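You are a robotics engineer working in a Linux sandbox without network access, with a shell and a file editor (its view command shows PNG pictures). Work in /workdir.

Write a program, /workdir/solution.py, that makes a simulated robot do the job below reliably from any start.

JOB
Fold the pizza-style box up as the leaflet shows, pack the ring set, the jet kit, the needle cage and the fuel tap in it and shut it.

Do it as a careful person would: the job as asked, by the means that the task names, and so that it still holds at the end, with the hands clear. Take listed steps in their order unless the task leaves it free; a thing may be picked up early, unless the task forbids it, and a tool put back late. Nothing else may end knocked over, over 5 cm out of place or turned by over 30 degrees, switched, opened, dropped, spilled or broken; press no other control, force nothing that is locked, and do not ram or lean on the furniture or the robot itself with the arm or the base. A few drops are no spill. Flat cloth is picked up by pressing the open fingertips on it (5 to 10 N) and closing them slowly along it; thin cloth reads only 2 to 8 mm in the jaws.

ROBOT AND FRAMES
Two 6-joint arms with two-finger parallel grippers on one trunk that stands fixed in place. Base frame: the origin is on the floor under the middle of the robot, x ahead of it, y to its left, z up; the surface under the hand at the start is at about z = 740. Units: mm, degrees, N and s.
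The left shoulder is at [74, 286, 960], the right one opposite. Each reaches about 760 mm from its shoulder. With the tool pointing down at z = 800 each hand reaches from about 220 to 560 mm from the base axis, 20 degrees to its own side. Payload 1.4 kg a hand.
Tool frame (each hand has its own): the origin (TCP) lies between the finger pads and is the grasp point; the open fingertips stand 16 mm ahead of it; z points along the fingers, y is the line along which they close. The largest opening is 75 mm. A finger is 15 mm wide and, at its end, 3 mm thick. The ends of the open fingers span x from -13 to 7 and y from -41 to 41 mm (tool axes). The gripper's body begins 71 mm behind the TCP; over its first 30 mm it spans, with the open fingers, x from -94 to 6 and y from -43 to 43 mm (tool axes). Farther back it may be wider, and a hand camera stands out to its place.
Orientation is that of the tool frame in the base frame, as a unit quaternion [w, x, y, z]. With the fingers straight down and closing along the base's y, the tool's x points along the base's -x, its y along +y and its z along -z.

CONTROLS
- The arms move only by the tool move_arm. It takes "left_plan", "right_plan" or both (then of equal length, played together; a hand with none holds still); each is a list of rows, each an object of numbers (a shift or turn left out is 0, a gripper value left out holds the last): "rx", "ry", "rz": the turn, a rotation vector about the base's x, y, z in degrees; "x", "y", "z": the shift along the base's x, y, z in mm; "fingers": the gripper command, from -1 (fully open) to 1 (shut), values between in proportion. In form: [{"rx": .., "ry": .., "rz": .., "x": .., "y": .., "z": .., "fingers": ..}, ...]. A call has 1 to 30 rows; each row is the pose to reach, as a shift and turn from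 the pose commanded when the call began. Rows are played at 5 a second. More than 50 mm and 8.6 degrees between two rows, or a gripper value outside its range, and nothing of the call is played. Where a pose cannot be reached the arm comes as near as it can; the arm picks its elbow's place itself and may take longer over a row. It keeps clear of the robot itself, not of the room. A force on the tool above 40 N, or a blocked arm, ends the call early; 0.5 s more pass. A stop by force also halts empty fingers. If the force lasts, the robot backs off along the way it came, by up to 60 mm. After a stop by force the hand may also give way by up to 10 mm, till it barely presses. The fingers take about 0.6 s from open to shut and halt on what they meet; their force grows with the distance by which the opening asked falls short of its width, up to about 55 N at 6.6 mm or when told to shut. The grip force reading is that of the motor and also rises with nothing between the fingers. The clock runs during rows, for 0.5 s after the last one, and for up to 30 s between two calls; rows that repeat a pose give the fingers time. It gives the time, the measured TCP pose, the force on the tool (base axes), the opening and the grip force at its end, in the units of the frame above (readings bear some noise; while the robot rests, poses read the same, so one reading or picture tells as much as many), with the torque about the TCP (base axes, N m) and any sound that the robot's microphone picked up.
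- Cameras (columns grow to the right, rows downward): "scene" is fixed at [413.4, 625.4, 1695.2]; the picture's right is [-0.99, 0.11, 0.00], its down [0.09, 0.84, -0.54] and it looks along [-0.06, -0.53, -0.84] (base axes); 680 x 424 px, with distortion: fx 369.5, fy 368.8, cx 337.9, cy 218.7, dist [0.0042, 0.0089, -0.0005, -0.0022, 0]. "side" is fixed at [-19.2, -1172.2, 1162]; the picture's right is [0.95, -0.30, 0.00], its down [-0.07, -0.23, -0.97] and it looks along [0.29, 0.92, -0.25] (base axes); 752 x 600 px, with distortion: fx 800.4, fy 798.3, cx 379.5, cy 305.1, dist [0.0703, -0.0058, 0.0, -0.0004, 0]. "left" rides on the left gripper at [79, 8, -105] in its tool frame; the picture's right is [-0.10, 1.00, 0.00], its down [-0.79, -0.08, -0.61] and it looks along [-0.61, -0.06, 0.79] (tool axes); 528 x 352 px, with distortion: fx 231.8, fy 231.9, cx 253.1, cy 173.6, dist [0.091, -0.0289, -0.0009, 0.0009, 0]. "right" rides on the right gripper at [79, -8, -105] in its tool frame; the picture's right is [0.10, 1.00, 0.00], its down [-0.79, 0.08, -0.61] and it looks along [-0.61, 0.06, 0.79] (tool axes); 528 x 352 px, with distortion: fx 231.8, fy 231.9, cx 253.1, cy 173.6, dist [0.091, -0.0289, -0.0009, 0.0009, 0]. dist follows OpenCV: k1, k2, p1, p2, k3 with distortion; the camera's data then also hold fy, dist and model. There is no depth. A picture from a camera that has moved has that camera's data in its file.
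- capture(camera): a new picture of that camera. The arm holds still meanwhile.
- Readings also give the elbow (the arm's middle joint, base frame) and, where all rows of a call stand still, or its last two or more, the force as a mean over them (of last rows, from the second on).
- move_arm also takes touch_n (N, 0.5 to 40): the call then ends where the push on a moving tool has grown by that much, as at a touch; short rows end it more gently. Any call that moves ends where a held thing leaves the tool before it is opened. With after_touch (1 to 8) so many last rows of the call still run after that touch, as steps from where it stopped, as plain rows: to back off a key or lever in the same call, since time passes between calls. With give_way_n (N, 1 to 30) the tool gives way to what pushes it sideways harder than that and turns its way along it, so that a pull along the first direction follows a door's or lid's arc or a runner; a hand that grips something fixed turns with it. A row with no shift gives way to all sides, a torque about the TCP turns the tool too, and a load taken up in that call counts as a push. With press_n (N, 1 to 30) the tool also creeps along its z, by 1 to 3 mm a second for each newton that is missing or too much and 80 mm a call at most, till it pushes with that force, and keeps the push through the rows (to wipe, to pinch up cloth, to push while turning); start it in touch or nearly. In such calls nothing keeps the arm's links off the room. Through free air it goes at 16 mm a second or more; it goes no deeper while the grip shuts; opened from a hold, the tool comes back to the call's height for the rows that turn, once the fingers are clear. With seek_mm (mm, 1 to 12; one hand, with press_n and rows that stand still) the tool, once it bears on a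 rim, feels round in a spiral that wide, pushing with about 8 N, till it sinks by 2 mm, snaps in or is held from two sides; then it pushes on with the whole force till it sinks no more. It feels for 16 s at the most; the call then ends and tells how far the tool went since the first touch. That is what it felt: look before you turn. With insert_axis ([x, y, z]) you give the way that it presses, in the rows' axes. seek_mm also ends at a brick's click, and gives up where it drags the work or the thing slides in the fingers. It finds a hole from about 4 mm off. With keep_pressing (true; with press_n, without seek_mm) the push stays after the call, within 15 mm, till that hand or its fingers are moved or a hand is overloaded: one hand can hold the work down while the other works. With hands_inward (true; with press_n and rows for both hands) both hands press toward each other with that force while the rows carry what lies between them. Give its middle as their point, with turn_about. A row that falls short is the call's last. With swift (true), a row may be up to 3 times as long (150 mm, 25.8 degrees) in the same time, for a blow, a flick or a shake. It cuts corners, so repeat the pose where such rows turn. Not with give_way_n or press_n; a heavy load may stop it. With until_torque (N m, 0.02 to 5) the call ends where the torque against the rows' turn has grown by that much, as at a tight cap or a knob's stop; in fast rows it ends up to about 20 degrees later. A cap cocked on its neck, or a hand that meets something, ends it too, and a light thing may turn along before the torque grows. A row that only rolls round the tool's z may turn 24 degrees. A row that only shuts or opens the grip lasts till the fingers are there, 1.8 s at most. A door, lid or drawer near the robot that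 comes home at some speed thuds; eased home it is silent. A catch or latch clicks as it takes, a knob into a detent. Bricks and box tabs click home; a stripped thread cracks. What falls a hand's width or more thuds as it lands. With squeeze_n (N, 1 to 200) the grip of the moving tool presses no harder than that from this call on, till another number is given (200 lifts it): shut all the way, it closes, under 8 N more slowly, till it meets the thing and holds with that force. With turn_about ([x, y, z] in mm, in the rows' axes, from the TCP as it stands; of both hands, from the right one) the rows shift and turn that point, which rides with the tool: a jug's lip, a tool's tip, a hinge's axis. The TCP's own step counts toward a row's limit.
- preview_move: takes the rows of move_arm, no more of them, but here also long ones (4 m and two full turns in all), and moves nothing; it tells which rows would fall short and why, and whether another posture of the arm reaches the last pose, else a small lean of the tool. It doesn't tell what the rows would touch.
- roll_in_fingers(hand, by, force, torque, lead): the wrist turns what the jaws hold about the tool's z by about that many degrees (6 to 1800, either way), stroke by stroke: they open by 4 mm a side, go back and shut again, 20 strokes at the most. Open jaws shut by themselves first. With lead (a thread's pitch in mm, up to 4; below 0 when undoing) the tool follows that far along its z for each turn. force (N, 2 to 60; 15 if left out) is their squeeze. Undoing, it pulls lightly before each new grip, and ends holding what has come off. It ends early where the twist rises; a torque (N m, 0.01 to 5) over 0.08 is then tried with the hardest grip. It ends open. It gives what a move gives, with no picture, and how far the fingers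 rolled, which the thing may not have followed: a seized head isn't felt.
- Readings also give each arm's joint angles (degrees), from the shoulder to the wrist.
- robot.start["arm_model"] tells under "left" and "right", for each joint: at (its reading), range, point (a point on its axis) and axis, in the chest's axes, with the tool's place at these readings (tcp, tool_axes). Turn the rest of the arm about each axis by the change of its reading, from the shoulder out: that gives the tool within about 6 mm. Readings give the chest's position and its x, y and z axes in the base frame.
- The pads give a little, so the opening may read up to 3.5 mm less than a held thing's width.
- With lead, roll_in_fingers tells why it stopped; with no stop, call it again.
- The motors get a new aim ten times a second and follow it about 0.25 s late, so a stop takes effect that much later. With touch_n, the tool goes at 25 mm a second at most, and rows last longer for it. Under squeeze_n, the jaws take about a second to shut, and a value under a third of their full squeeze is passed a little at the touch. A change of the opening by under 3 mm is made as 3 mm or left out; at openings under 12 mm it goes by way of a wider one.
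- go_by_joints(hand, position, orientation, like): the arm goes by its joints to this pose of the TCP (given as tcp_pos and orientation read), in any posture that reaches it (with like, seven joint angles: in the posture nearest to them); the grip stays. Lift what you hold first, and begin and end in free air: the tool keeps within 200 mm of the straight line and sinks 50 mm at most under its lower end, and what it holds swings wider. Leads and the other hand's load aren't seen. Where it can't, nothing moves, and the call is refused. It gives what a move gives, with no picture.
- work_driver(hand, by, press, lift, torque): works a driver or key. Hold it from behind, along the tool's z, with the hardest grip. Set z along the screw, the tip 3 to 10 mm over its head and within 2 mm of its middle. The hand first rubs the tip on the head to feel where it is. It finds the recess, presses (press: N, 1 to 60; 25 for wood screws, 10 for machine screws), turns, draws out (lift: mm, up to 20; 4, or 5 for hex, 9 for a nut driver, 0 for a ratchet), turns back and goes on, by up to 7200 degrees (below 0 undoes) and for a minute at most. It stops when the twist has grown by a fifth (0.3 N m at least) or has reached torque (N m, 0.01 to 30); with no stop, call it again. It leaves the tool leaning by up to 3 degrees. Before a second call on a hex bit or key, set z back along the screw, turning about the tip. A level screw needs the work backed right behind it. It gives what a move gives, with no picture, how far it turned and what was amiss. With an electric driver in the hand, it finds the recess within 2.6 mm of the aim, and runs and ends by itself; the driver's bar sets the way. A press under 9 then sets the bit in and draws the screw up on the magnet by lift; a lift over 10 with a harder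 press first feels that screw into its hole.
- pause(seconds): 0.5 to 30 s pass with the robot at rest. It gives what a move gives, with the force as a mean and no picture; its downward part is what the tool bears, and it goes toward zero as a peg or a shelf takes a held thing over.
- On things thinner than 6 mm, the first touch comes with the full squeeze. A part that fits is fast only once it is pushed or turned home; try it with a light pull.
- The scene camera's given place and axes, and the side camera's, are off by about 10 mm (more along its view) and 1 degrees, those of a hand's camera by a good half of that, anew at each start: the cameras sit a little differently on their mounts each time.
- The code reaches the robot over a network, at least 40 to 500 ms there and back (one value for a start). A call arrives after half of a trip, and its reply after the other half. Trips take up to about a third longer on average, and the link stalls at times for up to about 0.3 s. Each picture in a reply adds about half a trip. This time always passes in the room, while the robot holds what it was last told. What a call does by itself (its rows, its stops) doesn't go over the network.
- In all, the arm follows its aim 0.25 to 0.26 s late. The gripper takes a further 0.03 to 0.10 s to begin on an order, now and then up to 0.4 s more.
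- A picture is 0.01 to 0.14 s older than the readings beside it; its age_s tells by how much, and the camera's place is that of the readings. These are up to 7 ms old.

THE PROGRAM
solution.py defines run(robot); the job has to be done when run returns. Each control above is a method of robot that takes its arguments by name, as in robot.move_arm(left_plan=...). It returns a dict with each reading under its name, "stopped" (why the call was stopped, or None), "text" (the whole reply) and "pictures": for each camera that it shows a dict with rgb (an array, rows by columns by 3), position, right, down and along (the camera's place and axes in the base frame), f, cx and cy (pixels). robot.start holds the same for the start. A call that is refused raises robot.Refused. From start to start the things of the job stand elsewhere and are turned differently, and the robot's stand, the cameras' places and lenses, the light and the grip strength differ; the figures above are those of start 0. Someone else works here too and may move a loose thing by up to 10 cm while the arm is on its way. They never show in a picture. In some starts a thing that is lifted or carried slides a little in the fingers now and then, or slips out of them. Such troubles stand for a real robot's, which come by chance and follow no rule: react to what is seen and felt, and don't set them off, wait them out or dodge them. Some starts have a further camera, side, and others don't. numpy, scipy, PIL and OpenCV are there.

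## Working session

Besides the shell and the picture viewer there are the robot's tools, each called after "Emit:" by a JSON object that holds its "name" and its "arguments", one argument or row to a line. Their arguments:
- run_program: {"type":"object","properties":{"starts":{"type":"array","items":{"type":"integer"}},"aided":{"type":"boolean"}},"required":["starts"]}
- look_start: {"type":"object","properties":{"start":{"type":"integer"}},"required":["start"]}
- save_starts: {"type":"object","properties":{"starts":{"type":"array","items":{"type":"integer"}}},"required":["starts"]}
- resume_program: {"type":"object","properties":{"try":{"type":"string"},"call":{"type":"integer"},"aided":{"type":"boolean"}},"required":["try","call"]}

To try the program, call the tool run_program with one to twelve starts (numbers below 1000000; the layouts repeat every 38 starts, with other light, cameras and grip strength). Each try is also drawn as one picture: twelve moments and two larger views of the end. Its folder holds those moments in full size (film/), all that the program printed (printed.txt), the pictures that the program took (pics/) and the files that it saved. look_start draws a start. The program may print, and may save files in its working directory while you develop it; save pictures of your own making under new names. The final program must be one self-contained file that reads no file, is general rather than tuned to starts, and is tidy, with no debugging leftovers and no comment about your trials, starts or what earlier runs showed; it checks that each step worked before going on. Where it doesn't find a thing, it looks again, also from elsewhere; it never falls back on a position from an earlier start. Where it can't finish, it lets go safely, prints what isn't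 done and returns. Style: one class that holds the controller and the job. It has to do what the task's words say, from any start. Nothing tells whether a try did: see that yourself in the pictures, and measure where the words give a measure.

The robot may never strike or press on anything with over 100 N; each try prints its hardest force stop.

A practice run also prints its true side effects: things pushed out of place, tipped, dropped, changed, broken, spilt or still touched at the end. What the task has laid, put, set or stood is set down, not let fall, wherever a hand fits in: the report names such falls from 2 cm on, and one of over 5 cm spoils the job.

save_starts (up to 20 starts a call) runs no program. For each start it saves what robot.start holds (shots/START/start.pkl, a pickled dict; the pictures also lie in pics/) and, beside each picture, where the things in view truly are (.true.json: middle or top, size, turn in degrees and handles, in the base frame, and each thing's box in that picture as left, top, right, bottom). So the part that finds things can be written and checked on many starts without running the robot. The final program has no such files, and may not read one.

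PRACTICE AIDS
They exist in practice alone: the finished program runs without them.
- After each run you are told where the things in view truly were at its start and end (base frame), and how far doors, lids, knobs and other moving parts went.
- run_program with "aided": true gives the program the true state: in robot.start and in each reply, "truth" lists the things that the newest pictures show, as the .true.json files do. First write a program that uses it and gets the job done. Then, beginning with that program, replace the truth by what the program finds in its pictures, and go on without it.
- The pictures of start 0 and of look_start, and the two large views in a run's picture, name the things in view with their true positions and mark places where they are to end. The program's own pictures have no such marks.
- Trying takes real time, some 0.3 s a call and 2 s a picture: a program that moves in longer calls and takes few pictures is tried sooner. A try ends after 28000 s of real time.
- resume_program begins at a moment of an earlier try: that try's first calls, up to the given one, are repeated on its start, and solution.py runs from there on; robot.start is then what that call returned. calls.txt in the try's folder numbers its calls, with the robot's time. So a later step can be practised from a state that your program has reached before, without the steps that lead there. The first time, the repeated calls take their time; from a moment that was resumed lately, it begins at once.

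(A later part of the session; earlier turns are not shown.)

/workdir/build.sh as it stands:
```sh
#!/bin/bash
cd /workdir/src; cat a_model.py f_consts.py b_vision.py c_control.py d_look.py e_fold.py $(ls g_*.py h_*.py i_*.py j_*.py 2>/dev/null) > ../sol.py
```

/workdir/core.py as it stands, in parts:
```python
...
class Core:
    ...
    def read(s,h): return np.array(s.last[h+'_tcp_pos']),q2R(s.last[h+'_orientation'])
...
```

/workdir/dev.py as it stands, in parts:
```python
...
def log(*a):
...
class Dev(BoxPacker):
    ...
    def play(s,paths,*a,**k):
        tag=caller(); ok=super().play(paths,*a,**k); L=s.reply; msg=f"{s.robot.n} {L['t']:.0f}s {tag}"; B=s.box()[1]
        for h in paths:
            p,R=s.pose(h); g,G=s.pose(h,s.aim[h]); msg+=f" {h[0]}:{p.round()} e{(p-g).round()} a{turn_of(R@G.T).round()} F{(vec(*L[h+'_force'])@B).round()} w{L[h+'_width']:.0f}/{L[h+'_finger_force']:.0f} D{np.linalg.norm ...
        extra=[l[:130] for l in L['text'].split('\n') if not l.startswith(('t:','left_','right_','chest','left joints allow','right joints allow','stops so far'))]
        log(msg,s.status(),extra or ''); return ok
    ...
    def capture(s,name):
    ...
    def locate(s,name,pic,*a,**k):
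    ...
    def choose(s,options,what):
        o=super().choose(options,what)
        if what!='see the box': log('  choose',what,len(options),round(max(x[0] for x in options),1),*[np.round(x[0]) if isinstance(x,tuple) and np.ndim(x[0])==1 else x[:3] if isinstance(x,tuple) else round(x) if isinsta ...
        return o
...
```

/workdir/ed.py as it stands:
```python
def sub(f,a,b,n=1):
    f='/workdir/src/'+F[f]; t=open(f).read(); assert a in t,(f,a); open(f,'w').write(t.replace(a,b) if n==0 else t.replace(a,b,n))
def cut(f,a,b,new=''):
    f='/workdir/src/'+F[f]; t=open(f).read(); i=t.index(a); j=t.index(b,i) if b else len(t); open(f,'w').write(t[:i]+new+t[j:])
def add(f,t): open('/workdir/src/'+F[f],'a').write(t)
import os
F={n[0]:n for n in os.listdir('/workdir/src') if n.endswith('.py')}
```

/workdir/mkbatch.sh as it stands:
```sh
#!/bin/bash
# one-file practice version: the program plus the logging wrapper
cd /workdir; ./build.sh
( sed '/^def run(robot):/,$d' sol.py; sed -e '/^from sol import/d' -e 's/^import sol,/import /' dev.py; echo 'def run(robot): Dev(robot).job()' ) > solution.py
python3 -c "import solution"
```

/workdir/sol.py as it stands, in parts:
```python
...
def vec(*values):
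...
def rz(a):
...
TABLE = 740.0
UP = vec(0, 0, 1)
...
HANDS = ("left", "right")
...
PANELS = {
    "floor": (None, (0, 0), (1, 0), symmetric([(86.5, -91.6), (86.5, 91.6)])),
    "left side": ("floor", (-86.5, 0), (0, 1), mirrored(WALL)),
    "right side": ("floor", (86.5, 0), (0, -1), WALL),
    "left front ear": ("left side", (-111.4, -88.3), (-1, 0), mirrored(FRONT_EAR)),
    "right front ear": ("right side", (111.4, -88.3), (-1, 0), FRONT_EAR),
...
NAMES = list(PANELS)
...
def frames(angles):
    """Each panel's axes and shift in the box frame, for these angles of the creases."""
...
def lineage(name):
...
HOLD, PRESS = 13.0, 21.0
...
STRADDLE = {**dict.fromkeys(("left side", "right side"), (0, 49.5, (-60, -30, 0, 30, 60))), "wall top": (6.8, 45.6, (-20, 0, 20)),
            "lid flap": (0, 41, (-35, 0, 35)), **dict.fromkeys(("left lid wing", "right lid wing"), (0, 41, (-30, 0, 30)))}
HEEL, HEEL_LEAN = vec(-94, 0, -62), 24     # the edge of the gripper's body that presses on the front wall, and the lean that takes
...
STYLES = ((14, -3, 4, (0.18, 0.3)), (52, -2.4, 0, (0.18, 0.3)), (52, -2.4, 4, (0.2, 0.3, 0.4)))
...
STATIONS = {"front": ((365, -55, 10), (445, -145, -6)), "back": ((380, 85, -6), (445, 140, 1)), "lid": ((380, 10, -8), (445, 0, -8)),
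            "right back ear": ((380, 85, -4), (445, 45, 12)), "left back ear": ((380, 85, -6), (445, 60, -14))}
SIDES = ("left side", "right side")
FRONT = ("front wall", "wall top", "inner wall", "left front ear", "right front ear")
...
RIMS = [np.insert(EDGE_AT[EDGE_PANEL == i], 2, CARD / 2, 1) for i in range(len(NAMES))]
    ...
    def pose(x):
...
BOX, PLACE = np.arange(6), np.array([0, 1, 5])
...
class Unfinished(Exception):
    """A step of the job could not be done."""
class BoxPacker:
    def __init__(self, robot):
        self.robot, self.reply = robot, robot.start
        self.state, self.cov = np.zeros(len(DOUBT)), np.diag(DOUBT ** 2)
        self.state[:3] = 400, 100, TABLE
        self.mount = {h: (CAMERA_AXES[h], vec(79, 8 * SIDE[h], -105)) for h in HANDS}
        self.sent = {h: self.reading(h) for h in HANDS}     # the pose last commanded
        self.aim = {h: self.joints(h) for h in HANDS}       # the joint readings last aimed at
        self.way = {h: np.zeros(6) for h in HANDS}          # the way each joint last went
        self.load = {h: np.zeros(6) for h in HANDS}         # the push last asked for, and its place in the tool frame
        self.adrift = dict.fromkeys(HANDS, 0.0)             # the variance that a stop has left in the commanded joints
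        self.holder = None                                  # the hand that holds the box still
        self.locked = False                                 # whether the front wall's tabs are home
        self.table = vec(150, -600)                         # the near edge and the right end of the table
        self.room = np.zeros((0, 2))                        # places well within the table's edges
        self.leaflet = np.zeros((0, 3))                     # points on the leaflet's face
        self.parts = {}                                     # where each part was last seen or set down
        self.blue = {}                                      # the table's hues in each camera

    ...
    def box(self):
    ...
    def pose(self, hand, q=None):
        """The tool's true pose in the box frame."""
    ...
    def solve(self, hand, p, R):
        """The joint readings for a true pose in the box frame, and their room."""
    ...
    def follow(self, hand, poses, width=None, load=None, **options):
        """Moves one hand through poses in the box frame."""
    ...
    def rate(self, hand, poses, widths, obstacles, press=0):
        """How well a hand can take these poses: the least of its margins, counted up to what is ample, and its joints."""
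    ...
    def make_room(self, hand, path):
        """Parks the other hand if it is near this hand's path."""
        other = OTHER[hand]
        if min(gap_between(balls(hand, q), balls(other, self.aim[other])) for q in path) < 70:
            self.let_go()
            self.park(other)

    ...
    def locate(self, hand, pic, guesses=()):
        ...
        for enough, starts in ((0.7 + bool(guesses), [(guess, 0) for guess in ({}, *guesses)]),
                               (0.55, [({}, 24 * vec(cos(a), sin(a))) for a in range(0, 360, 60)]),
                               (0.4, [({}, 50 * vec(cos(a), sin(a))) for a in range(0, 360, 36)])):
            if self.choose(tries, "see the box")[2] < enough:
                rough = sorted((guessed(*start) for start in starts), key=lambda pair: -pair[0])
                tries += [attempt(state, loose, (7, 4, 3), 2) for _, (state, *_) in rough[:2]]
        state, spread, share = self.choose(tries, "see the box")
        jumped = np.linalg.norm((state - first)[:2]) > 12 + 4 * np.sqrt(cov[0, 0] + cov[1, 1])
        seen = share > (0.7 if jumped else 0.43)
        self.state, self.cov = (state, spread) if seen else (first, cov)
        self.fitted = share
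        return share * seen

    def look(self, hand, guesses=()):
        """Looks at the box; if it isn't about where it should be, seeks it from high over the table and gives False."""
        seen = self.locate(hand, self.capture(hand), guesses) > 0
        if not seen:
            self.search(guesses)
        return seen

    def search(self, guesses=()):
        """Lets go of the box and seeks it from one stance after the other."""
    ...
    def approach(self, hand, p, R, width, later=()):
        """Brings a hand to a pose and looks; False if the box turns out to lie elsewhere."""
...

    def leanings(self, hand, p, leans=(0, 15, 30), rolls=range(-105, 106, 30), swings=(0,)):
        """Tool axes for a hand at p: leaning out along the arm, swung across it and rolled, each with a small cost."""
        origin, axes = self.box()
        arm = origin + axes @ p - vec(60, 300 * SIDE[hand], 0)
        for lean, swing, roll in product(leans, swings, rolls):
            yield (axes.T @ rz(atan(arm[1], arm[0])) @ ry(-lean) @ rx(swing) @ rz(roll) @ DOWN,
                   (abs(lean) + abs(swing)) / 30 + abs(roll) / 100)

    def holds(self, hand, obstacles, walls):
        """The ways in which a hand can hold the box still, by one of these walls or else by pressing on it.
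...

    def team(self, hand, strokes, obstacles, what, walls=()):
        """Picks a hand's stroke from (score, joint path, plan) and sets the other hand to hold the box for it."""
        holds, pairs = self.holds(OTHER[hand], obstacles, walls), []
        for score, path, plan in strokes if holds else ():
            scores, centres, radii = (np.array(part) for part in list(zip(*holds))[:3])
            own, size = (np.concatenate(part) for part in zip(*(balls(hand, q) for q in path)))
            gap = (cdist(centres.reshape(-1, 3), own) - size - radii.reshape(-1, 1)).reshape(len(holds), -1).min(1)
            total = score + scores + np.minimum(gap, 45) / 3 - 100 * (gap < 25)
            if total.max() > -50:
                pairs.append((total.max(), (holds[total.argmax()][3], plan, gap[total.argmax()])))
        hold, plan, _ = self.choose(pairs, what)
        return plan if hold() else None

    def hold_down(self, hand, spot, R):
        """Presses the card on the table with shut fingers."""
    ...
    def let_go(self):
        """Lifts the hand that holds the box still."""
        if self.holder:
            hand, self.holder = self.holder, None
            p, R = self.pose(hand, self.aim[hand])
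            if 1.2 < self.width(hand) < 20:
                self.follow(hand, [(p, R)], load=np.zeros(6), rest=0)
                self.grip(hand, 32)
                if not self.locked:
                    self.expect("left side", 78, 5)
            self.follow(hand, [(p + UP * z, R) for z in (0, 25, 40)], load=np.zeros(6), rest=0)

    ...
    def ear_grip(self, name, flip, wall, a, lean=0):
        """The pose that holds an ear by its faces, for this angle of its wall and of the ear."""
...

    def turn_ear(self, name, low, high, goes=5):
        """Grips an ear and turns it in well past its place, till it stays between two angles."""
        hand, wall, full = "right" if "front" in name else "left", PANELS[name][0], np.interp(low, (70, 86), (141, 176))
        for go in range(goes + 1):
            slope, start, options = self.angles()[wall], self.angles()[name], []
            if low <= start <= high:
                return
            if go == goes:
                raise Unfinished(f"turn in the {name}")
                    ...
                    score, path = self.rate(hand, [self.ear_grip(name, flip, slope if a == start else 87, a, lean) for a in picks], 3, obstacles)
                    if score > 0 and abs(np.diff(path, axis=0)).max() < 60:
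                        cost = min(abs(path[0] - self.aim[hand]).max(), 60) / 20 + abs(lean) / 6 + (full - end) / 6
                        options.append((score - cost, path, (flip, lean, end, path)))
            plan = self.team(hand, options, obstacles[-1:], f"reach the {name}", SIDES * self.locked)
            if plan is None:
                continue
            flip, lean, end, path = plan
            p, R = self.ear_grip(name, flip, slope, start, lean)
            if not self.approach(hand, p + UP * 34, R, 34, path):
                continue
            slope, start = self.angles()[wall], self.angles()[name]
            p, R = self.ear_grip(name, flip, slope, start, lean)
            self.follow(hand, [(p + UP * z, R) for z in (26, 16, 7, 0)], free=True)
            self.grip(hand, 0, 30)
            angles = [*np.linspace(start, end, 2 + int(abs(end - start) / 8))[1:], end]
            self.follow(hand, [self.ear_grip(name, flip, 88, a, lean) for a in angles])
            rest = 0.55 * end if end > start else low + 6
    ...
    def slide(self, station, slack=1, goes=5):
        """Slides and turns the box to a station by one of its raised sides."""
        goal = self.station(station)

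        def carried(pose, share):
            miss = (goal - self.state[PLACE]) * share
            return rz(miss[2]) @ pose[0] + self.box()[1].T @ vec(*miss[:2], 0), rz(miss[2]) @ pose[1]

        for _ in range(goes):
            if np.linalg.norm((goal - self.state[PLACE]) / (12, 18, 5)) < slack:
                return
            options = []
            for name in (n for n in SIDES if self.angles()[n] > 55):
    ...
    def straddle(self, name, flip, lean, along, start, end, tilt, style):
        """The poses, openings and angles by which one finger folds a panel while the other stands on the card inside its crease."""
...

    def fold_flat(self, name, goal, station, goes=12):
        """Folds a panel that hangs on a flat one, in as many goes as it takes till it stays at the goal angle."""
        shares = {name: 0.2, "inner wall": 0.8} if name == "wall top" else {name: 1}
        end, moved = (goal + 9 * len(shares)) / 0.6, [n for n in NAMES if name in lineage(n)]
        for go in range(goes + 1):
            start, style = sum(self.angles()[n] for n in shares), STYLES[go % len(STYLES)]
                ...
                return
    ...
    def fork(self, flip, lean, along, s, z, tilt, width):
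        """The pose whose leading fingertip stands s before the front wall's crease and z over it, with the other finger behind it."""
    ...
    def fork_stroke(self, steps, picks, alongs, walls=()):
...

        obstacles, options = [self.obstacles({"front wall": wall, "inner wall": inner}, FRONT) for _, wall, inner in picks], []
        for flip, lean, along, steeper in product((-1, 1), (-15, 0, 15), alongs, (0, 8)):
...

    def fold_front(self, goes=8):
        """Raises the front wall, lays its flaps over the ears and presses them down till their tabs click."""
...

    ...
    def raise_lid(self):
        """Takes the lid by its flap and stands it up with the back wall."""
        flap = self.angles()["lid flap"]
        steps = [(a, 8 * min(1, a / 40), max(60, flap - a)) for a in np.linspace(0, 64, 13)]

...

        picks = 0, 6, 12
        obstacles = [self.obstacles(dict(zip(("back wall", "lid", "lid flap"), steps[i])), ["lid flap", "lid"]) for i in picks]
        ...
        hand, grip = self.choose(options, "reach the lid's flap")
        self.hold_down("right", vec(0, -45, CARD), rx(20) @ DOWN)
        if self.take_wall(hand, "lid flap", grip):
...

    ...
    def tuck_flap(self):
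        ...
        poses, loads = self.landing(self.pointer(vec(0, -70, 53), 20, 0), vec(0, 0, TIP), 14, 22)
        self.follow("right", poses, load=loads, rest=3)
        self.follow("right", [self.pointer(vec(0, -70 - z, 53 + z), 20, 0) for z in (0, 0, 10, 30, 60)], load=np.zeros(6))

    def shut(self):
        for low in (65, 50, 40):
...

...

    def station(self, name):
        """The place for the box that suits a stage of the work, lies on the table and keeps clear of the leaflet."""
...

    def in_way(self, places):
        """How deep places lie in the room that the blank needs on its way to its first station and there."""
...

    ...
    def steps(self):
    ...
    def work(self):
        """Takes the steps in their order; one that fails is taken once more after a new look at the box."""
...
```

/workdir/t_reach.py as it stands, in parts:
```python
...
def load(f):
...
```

View /workdir/runs/078_start54/film.png

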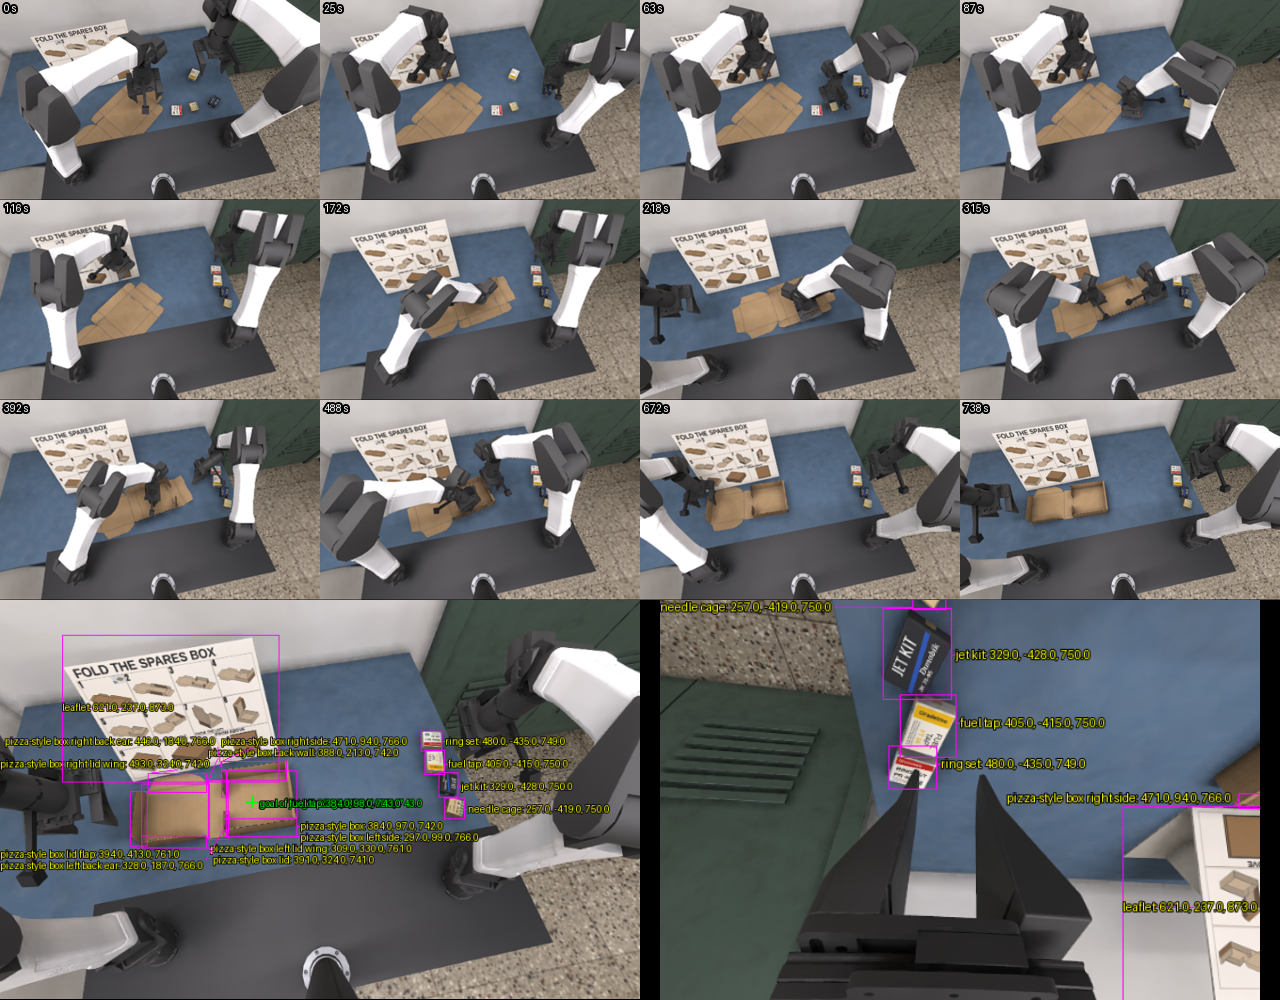

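```bash
cd /workdir; cat > /tmp/e2.py <<'E'
from ed import *
# reach fallback
sub('e','''    def leanings(self''','''    def within_reach(self, ways, what):
        """The best of the (score, way) pairs that ways lists; if it lists none, the box is first slid to where it lists many."""
        options = ways()
        if not options and self.stage:
            self.let_go()
            here, places = self.state[PLACE], []
            for shift in product((-1, 0, 1), repeat=3):
                self.state[PLACE] = place = here + vec(24, 35, 9) * shift
                count = len(ways())
                if count:
                    places.append((4 * np.log(count) + self.standing(place) - np.abs(shift).sum(), place))
            self.state[PLACE] = here
            self.stations[self.stage] = self.choose(places, what)
            self.slide(self.stage, 0.8)
            options = ways()
        return self.choose(options, what)

    def leanings(self''')
sub('e','''    def team(self, hand, strokes, obstacles, what, walls=()):
        """Picks a hand's stroke from (score, joint path, plan) and sets the other hand to hold the box for it."""''','''    def teams(self, hand, strokes, obstacles, walls=()):
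        """Pairs each of a hand's strokes (score, joint path, plan) with the best way for the other hand to hold the box meanwhile."""''')
sub('e','''(holds[total.argmax()][3], plan, gap[total.argmax()])))
        hold, plan, _ = self.choose(pairs, what)
        return plan if hold() else None
''','''(holds[total.argmax()][3], plan)))
        return pairs
''')
cut('e','    def turn_ear(self','            p, R = self.ear_grip(name, flip, slope, start, lean)\n            if not self.approach','''    def ear_ways(self, hand, name, ends):
        """The ways to turn an ear to one of these angles while the other hand holds the box."""
        wall, strokes = PANELS[name][0], []
        slope, start = self.angles()[wall], self.angles()[name]
        for end in ends:
            picks = np.linspace(start, min(end, 168), 7)
            obstacles = [self.obstacles({name: a, wall: 88}, [name, wall]) for a in picks]
            for flip, lean in product((-1, 1), (-24, -12, 0, 12, 24)):
                score, path = self.rate(hand, [self.ear_grip(name, flip, slope if a == start else 87, a, lean) for a in picks], 3, obstacles)
                if score > 0 and abs(np.diff(path, axis=0)).max() < 60:
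                    cost = min(abs(path[0] - self.aim[hand]).max(), 60) / 20 + abs(lean) / 6 + (ends[0] - end) / 6
                    strokes.append((score - cost, path, (flip, lean, end, path)))
        return self.teams(hand, strokes, obstacles[-1:], SIDES * self.locked)

    def turn_ear(self, name, low, high, goes=5):
        """Grips an ear and turns it in well past its place, till it stays between two angles."""
        hand, wall, full = "right" if "front" in name else "left", PANELS[name][0], np.interp(low, (70, 86), (141, 176))
        for go in range(goes + 1):
            slope, start = self.angles()[wall], self.angles()[name]
            if low <= start <= high:
                return
            if go == goes:
                raise Unfinished(f"turn in the {name}")
            full += 6 * (low - 15 < start < low)
            ends = (full, 130) if start < 55 else (full,) if start < low else (low - 22,)
            hold, (flip, lean, end, path) = self.within_reach(partial(self.ear_ways, hand, name, ends), f"reach the {name}")
            if not hold():
                continue
''')
sub('e','''        goal = self.station(station)

''','''        self.stage, goal = station, self.station(station)

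''')
cut('e','    def fold_flat(self','            self.let_go()\n            poses, widths, _ = self.straddle','''    def straddle_ways(self, name, shares, start, end, style):
        """The ways to fold a panel from one angle to another; shares tells how the angle is split among creases."""
        options, obstacles, moved = [], {}, [n for n in NAMES if name in lineage(n)]
        for hand, flip, lean, along in product(HANDS, (-1, 1), (-20, -10, 0, 10, 20, 35), STRADDLE[name][2]):
            for tilt in (40, 33, 26):
                poses, widths, angles = self.straddle(name, flip, lean, along, start, end, tilt, style)
                poses, widths, angles = ([row[0], row[len(row) // 2], row[-1]] for row in (poses, widths, angles))
                for a in (a for a in angles if a not in obstacles):
                    obstacles[a] = self.obstacles({n: a * share for n, share in shares.items()}, moved)
                score, path = self.rate(hand, poses, widths, [obstacles[a] for a in angles], PRESS)
                if score > 0:
                    cost = abs(lean) / 6 + abs(along) / 100 + min(abs(path[0] - self.aim[hand]).max(), 40) / 10
                    options.append((min(score, 8) + tilt / 3 - cost, (hand, flip, lean, along, tilt)))
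                    break
        return options

    def fold_flat(self, name, goal, station, goes=12):
        """Folds a panel that hangs on a flat one, in as many goes as it takes till it stays at the goal angle."""
        shares = {name: 0.2, "inner wall": 0.8} if name == "wall top" else {name: 1}
        end = (goal + 9 * len(shares)) / 0.6
        for go in range(goes + 1):
            start, style = sum(self.angles()[n] for n in shares), STYLES[go % len(STYLES)]
            if start > goal - 4:
                return
            if go == goes:
                raise Unfinished(f"fold the {name}")
            if max(self.angles()[side] for side in SIDES) > 55 and (start < 55 or name not in SIDES or self.state[0] < 345):
                self.slide(station, 2.5)
            ways = partial(self.straddle_ways, name, shares, start, end, style)
            hand, flip, lean, along, tilt = self.within_reach(ways, f"reach the {name}")
''')
cut('g','        obstacles, options = [self.obstacles({"front wall"','    def fold_front','''        def ways():
            obstacles, strokes = [self.obstacles({"front wall": wall, "inner wall": inner}, FRONT) for _, wall, inner in picks], []
            for flip, lean, along, steeper in product((-1, 1), (-15, 0, 15), alongs, (0, 8)):
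                grip, picked = (flip, lean, flip * along), [steps[i] for i, *_ in picks]
                score, path = self.rate("right", [pose(grip, steeper, *step)[0] for step in picked], [step[3] for step in picked], obstacles)
                heel, room = self.solve("right", *self.fork(flip, HEEL_LEAN, flip * along, -9, 16, 0, 10)[0]) if walls else (path[0], 10)
                if min(score, room) > 0:
                    cost = abs(lean) / 3 + abs(along - alongs[0]) / 10 + steeper
                    strokes.append((min(score, 8) + min(room, 10) - cost, path + [heel], (grip, steeper)))
            return self.teams("right", strokes, obstacles[-1:], walls)

        hold, plan = self.within_reach(ways, "reach the front wall with both hands")
        poses, tips = zip(*(pose(*plan, *step) for step in steps))
        p, R = poses[0][0] - poses[0][1][:, 2] * 25, poses[0][1]
        if hold() and self.approach("right", p + UP * 60 * (p[2] < 45), R, steps[0][3]):
            if p[2] < 45:
                self.go("right", p, R, step=20, free=True)
            return plan[0], poses, [step[3] for step in steps], [np.r_[0, step[4:], tip] for step, tip in zip(steps, tips)]

''')
cut('h','        picks = 0, 6, 12','        self.hold_down("right"','''        def ways():
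            obstacles = [self.obstacles(dict(zip(("back wall", "lid", "lid flap"), step)), ["lid flap", "lid"]) for step in steps[::6]]
            scores = {grip: self.rate(hand, poses(grip)[::6], 20, obstacles)[0] for grip in product((-1, 1), range(-30, 31, 15), (0,))}
            return [(score - abs(grip[1]) / 10, grip) for grip, score in scores.items() if score > 0]

        grip = self.within_reach(ways, "reach the lid's flap")
''')
sub('h','flap = self.angles()["lid flap"]\n','hand, flap = "left", self.angles()["lid flap"]\n')
sub('h','''        self.follow("right", poses, load=loads, rest=3)
''','''        self.follow("right", poses, load=loads, rest=3)
        self.unclamp()
''')
sub('h','''            if self.holder:
                (p, R), self.holder = self.pose("left", self.aim["left"]), None
                self.follow("left", [(p + vec(0, 0.4 + z / 200, 1) * z, R) for z in (0, 5, 15, 30, 60, 95, 130)], load=np.zeros(6), rest=3)
''','''            elif self.holder:
                self.unclamp()
''')
sub('h','''    def shut(self):''','''    def unclamp(self):
        """Takes the left hand off the lid, up and back."""
        (p, R), self.holder = self.pose("left", self.aim["left"]), None
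        self.follow("left", [(p + vec(0, 0.4 + z / 200, 1) * z, R) for z in (0, 5, 15, 30, 60, 95, 130)], load=np.zeros(6), rest=3)

    def shut(self):''')
cut('i','    def station(self','    def in_way','''    def standing(self, place):
        """A score for how well the box, at a place, lies on the table and keeps clear of the leaflet's foot."""
        rim = np.vstack([points @ R.T + shift for points, R, shift in zip(RIMS, *frames(self.angles()))])[::3]
        ahead, aside = (self.leaflet[self.leaflet[:, 2] == TABLE, :2] - place[:2] - (rim @ rz(place[2]).T)[:, None, :2]).T
        gap = np.where(abs(aside) < 12, ahead, np.hypot(ahead, aside)).min(initial=40)
        return gap / 2 - max(0, self.table[0] + 90 - place[0]) / 3

    def station(self, name):
        """The place for the box that suits a stage of the work."""
        if name in self.stations:
            return self.stations[name]
        (near, far), options = np.array(STATIONS[name], float), []
        for x, swing in product(range(350, 451, 5), (0, -4, 4, 8)):
            place = near + (far - near) * (x - near[0]) / (far[0] - near[0]) + (0, 0, swing)
            options.append((self.standing(place) - abs(x - near[0]) / 15 - abs(swing) / 2, place))
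        return self.choose(options, "find a place for the box")

''')
sub('c','''        self.locked = False ''','''        self.stage, self.stations = None, {}                # the station that the box is at, and the stations that had to be shifted
        self.enough = dict.fromkeys(HANDS, 0.43)            # the share of edges that must fit in a hand's next look
        self.locked = False ''')
sub('d','(0.7 if jumped else 0.43)','(0.7 if jumped else self.enough[hand])')
sub('d','''        """Looks at the box; if it isn't about where it should be, seeks it from high over the table and gives False."""
        seen = self.locate(hand, self.capture(hand), guesses) > 0
        if not seen:
            self.search(guesses)
''','''        """Looks at the box; if it doesn't show about where it should, seeks it from high over the table and gives False.

        If it then turns out not to have moved, the view was a poor one, and this hand's next look need not fit as well."""
        place, seen = self.state[:2].copy(), self.locate(hand, self.capture(hand), guesses) > 0
        if not seen:
            self.search(guesses)
        self.enough[hand] = 0.3 if not seen and np.linalg.norm(self.state[:2] - place) < 25 else 0.43
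''')
d=open('dev.py').read()
d=d.replace("if what!='see the box': log(","if what not in('see the box','find a place for the box'): log(")
d=d.replace("*[np.round(x[0]) if isinstance(x,tuple)","*[np.round(x[0]) if isinstance(x,tuple)")
d=d.replace("'left joints allow',","'left joints allow','head pan',")
open('dev.py','w').write(d)
E
python3 /tmp/e2.py && ./build.sh && python3 - <<'E'
import os,time
from t_reach import *
os.chdir('/tmp')
s,d=load('078_start54/look293'); t=time.time(); print([ (n,s.station(n)) for n in STATIONS],time.time()-t)
s.stage='back'; s.slide=lambda st,sl: (print('slide',s.stations),s.state.__setitem__(PLACE,s.stations[st])); s.let_go=lambda:None
t=time.time(); print(s.within_reach(partial(s.straddle_ways,'right lid wing',{'right lid wing':1},0,165,STYLES[0]),'x'),time.time()-t)
s,d=load('078_start57/look307'); s.holder=None; s.stage='left back ear'; s.slide=lambda st,sl: (print('slide',s.stations),s.state.__setitem__(PLACE,s.stations[st])); s.let_go=lambda:None
t=time.time(); print(s.state[PLACE],s.within_reach(partial(s.ear_ways,'left','left back ear',(176,130)),'x')[1][:3],time.time()-t)
E
cd /workdir; OMP_NUM_THREADS=1 python3 sim.py 16 19 13 29
```

```text
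[('front', array([365., -55.,  10.])), ('back', array([350. ,  59.6,  -1.2])), ('lid', array([350. ,  14.6,   0. ])), ('right back ear', array([395. ,  75.8,   7.7])), ('left back ear', array([350. ,  96.5,   1.7]))] 0.2132883071899414
slide {'back': array([359.1,  98. ,   6.5])}
('left', -1, 0, 0, 40) 15.349210977554321
[378.3  92.3  -1. ] (-1, -24, 176) 0.19708847999572754
16 27s MARK retire [380. 10. -8.] 660 ['END ok'] !!=[]
19 26s MARK retire [380. 10. -8.] 647 ['END ok'] !!=[]
13 25s MARK retire [380. 10. -8.] 676 ['END ok'] !!=[]
29 23s MARK retire [380. 10. -8.] 670 ['END ok'] !!=[]
```

```bash
cd /workdir; ./mkbatch.sh
```

```text
(no output)
```

Emit:
{"name": "run_program", "arguments": {
  "starts": [66,67,69,70,71,72,73,74,75,92,85,89],
  "aided": true
}}

```text
start 66: the program ran to its end; ended at 772 s after 364 calls; force stops 0; side effects: none; picture: runs/079_start66/film.png
truly, at the start (base frame, mm): pizza-style box middle [395.0, 23.0, 741.0], turned 34.0 degrees; ring set middle [308.0, -173.0, 749.0], turned 47.0 degrees; pizza-style box inside top [394.0, 24.0, 743.0], turned 34.0 degrees; jet kit middle [265.0, -308.0, 750.0], turned 24.0 degrees; needle cage middle [445.0, -413.0, 750.0], turned 78.0 degrees; fuel tap middle [383.0, -278.0, 750.0], turned 82.0 degrees; pizza-style box left side middle [303.0, -40.0, 741.0], turned to 0.0 degrees (shut 90.0, open 0.0); pizza-style box left back ear middle [238.0, 56.0, 741.0], turned to 0.0 degrees (shut 90.0, open 0.0); pizza-style box left front ear middle [369.0, -137.0, 741.0], turned to -0.0 degrees (shut 90.0, open 0.0); pizza-style box back wall middle [329.0, 119.0, 741.0], turned to -0.0 degrees (shut 90.0, open 0.0); pizza-style box front wall middle [460.0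, -74.0, 741.0], turned to -0.0 degrees (shut 90.0, open 0.0); pizza-style box left lid wing middle [182.0, 157.0, 741.0], turned to 0.0 degrees (shut 90.0, open 0.0); pizza-style box wall top middle [476.0, -97.0, 741.0], turned to -0.0 degrees (shut 90.0, open 0.0); pizza-style box inner wall middle [491.0, -119.0, 741.0], turned to 0.0 degrees (shut 90.0, open 0.0); pizza-style box lid middle [267.0, 211.0, 741.0], turned to 0.0 degrees (shut 90.0, open 0.0); pizza-style box right side middle [487.0, 85.0, 741.0], turned to 0.0 degrees (shut 90.0, open 0.0)
truly, at the end (base frame, mm): pizza-style box middle [363.0, 3.0, 741.0], turned -8.0 degrees; ring set middle [341.0, 52.0, 752.0], turned -8.0 degrees; pizza-style box inside top [363.0, 4.0, 743.0], turned -8.0 degrees; jet kit middle [404.0, 29.0, 753.0], turned 82.0 degrees; fuel tap middle [325.0, -22.0, 753.0], turned 82.0 degrees; pizza-style box left back ear middle [317.0, 99.0, 766.0], turned to 89.4 degrees (shut 90.0, open 0.0); pizza-style box back wall middle [376.0, 95.0, 766.0], turned to 87.4 degrees (shut 90.0, open 0.0); pizza-style box wall top middle [351.0, -85.0, 791.0], turned to 89.8 degrees (shut 90.0, open 0.0); pizza-style box front wall middle [350.0, -88.0, 766.0], turned to 89.4 degrees (shut 90.0, open 0.0); pizza-style box left front ear middle [294.0, -77.0, 766.0], turned to 89.6 degrees (shut 90.0, open 0.0); pizza-style box inner wall middle [351.0, -81.0, 766.0], turned to 89.3 degrees (shut 90.0, open 0.0); pizza-style box lid flap middle [352.0, -77.0, 771.0], turned to 87.3 degrees (shut 90.0, open 0.0); pizza-style box right front ear middle [408.0, -93.0, 766.0], turned to 89.6 degrees (shut 90.0, open 0.0); pizza-style box right back ear middle [434.0, 82.0, 766.0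], turned to 89.4 degrees (shut 90.0, open 0.0); pizza-style box left lid wing middle [282.0, 18.0, 772.0], turned to 88.0 degrees (shut 90.0, open 0.0); pizza-style box left side middle [277.0, 15.0, 766.0], turned to 89.6 degrees (shut 90.0, open 0.0)
truly, parts that move: pizza-style box left side turns from 90 (shut) to 0 (open) degrees: 0 at the start, 0 to 141.5 on the way, 89.6 at the end; pizza-style box left back ear turns from 90 (shut) to 0 (open) degrees: 0 at the start, -14.2 to 165 on the way, 89.4 at the end; pizza-style box left front ear turns from 90 (shut) to 0 (open) degrees: -0 at the start, -14.3 to 142.2 on the way, 89.6 at the end; pizza-style box back wall turns from 90 (shut) to 0 (open) degrees: -0 at the start, -0.4 to 90.5 on the way, 87.4 at the end; pizza-style box front wall turns from 90 (shut) to 0 (open) degrees: -0 at the start, -0.2 to 91.9 on the way, 89.4 at the end; pizza-style box left lid wing turns from 90 (shut) to 0 (open) degrees: 0 at the start, 0 to 165.6 on the way, 88 at the end; pizza-style box wall top turns from 90 (shut) to 0 (open) degrees: -0 at the start, -0.1 to 91.5 on the way, 89.8 at the end; pizza-style box inner wall turns from 90 (shut) to 0 (open) degrees: 0 at the start, -0.2 to 125.3 on the way, 89.3 at the end

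start 67: the program ran to its end; ended at 858 s after 400 calls; force stops 2, the hardest at 40 N; side effects: none; picture: runs/079_start67/film.png
truly, at the start (base frame, mm): pizza-style box middle [494.0, -43.0, 741.0], turned 3.0 degrees; ring set middle [413.0, -322.0, 749.0], turned -163.0 degrees; pizza-style box inside top [494.0, -41.0, 743.0], turned 3.0 degrees; jet kit middle [313.0, -286.0, 750.0], turned 80.0 degrees; needle cage middle [304.0, -51.0, 750.0], turned 165.0 degrees; fuel tap middle [502.0, -378.0, 750.0], turned 47.0 degrees; pizza-style box left side middle [383.0, -48.0, 741.0], turned to 0.0 degrees (shut 90.0, open 0.0); pizza-style box left back ear middle [377.0, 67.0, 741.0], turned to 0.0 degrees (shut 90.0, open 0.0); pizza-style box left front ear middle [389.0, -166.0, 741.0], turned to -0.0 degrees (shut 90.0, open 0.0); pizza-style box left lid wing middle [381.0, 182.0, 741.0], turned to 0.0 degrees (shut 90.0, open 0.0); pizza-style box inner wall middle [503.0, -214.0, 741.0], turned to 0.0 degrees (shut 90.0, open 0.0); pizza-style box back wall middle [488.0, 73.0, 741.0], turned to -0.0 degrees (shut 90.0, open 0.0); pizza-style box wall top middle [501.0, -187.0, 741.0], turned to -0.0 degrees (shut 90.0, open 0.0); pizza-style box front wall middle [500.0, -159.0, 741.0], turned to -0.0 degrees (shut 90.0, open 0.0); pizza-style box lid middle [483.0, 184.0, 741.0], turned to 0.0 degrees (shut 90.0, open 0.0); pizza-style box right side middle [605.0, -37.0, 741.0], turned to 0.0 degrees (shut 90.0, open 0.0)
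truly, at the end (base frame, mm): pizza-style box middle [365.0, 10.0, 741.0], turned -8.0 degrees; ring set middle [340.0, 54.0, 752.0], turned 172.0 degrees; pizza-style box inside top [365.0, 12.0, 743.0], turned -8.0 degrees; jet kit middle [407.0, 40.0, 753.0], turned 81.0 degrees; needle cage middle [396.0, -29.0, 753.0], turned -98.0 degrees; fuel tap middle [326.0, -21.0, 753.0], turned 81.0 degrees; pizza-style box left back ear middle [318.0, 106.0, 766.0], turned to 89.8 degrees (shut 90.0, open 0.0); pizza-style box back wall middle [378.0, 102.0, 766.0], turned to 87.4 degrees (shut 90.0, open 0.0); pizza-style box wall top middle [352.0, -77.0, 791.0], turned to 88.6 degrees (shut 90.0, open 0.0); pizza-style box front wall middle [352.0, -81.0, 766.0], turned to 89.4 degrees (shut 90.0, open 0.0); pizza-style box left front ear middle [296.0, -69.0, 766.0], turned to 89.6 degrees (shut 90.0, open 0.0); pizza-style box inner wall middle [353.0, -74.0, 767.0], turned to 90.6 degrees (shut 90.0, open 0.0); pizza-style box lid flap middle [354.0, -69.0, 773.0], turned to 87.7 degrees (shut 90.0, open 0.0); pizza-style box right front ear middle [409.0, -85.0, 766.0], turned to 89.6 degrees (shut 90.0, open 0.0); pizza-style box right back ear middle [436.0, 89.0, 766.0], turned to 89.7 degrees (shut 90.0, open 0.0); pizza-style box left lid wing middle [283.0, 25.0, 772.0], turned to 87.8 degrees (shut 90.0, open 0.0)
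truly, parts that move: pizza-style box left side turns from 90 (shut) to 0 (open) degrees: 0 at the start, 0 to 137.7 on the way, 89.1 at the end; pizza-style box left back ear turns from 90 (shut) to 0 (open) degrees: 0 at the start, -6.1 to 165.9 on the way, 89.8 at the end; pizza-style box left front ear turns from 90 (shut) to 0 (open) degrees: -0 at the start, -6.2 to 142.9 on the way, 89.6 at the end; pizza-style box left lid wing turns from 90 (shut) to 0 (open) degrees: 0 at the start, 0 to 162.1 on the way, 87.8 at the end; pizza-style box inner wall turns from 90 (shut) to 0 (open) degrees: 0 at the start, 0 to 124.6 on the way, 90.6 at the end; pizza-style box back wall turns from 90 (shut) to 0 (open) degrees: -0 at the start, -1 to 90.6 on the way, 87.4 at the end; pizza-style box wall top turns from 90 (shut) to 0 (open) degrees: -0 at the start, -0 to 91.4 on the way, 88.6 at the end; pizza-style box front wall turns from 90 (shut) to 0 (open) degrees: -0 at the start, -0.2 to 92.6 on the way, 89.4 at the end

start 69: the program ran to its end; ended at 926 s after 430 calls; force stops 1, the hardest at 40 N; side effects: none; picture: runs/079_start69/film.png
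truly, at the start (base frame, mm): pizza-style box middle [459.0, 40.0, 741.0], turned -1.0 degrees; ring set middle [318.0, -157.0, 749.0], turned 159.0 degrees; pizza-style box inside top [459.0, 42.0, 743.0], turned -1.0 degrees; jet kit middle [325.0, -270.0, 750.0], turned -98.0 degrees; needle cage middle [510.0, -236.0, 750.0], turned -80.0 degrees; fuel tap middle [606.0, -178.0, 750.0], turned 25.0 degrees; pizza-style box left side middle [348.0, 43.0, 741.0], turned to 0.0 degrees (shut 90.0, open 0.0); pizza-style box left back ear middle [351.0, 158.0, 741.0], turned to 0.0 degrees (shut 90.0, open 0.0); pizza-style box back wall middle [462.0, 156.0, 741.0], turned to -0.0 degrees (shut 90.0, open 0.0); pizza-style box left front ear middle [345.0, -75.0, 741.0], turned to -0.0 degrees (shut 90.0, open 0.0); pizza-style box inner wall middle [455.0, -132.0, 741.0], turned to 0.0 degrees (shut 90.0, open 0.0); pizza-style box wall top middle [456.0, -104.0, 741.0], turned to -0.0 degrees (shut 90.0, open 0.0); pizza-style box left lid wing middle [364.0, 273.0, 741.0], turned to 0.0 degrees (shut 90.0, open 0.0); pizza-style box front wall middle [456.0, -76.0, 741.0], turned to -0.0 degrees (shut 90.0, open 0.0); pizza-style box lid middle [465.0, 267.0, 741.0], turned to 0.0 degrees (shut 90.0, open 0.0); pizza-style box right side middle [570.0, 37.0, 741.0], turned to 0.0 degrees (shut 90.0, open 0.0)
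truly, at the end (base frame, mm): pizza-style box middle [378.0, -3.0, 741.0], turned -9.0 degrees; ring set middle [354.0, 45.0, 752.0], turned 171.0 degrees; pizza-style box inside top [378.0, -1.0, 743.0], turned -9.0 degrees; jet kit middle [422.0, 26.0, 753.0], turned 80.0 degrees; needle cage middle [408.0, -45.0, 753.0], turned 81.0 degrees; fuel tap middle [340.0, -26.0, 753.0], turned 80.0 degrees; pizza-style box left back ear middle [334.0, 94.0, 766.0], turned to 89.5 degrees (shut 90.0, open 0.0); pizza-style box back wall middle [393.0, 89.0, 766.0], turned to 87.5 degrees (shut 90.0, open 0.0); pizza-style box wall top middle [364.0, -90.0, 791.0], turned to 89.6 degrees (shut 90.0, open 0.0); pizza-style box front wall middle [363.0, -93.0, 766.0], turned to 89.4 degrees (shut 90.0, open 0.0); pizza-style box left front ear middle [307.0, -81.0, 766.0], turned to 89.6 degrees (shut 90.0, open 0.0); pizza-style box inner wall middle [365.0, -86.0, 766.0], turned to 89.6 degrees (shut 90.0, open 0.0); pizza-style box lid flap middle [365.0, -82.0, 769.0], turned to 86.7 degrees (shut 90.0, open 0.0); pizza-style box right front ear middle [421.0, -99.0, 766.0], turned to 89.6 degrees (shut 90.0, open 0.0); pizza-style box right back ear middle [451.0, 75.0, 766.0], turned to 89.4 degrees (shut 90.0, open 0.0); pizza-style box left lid wing middle [297.0, 14.0, 771.0], turned to 87.9 degrees (shut 90.0, open 0.0)
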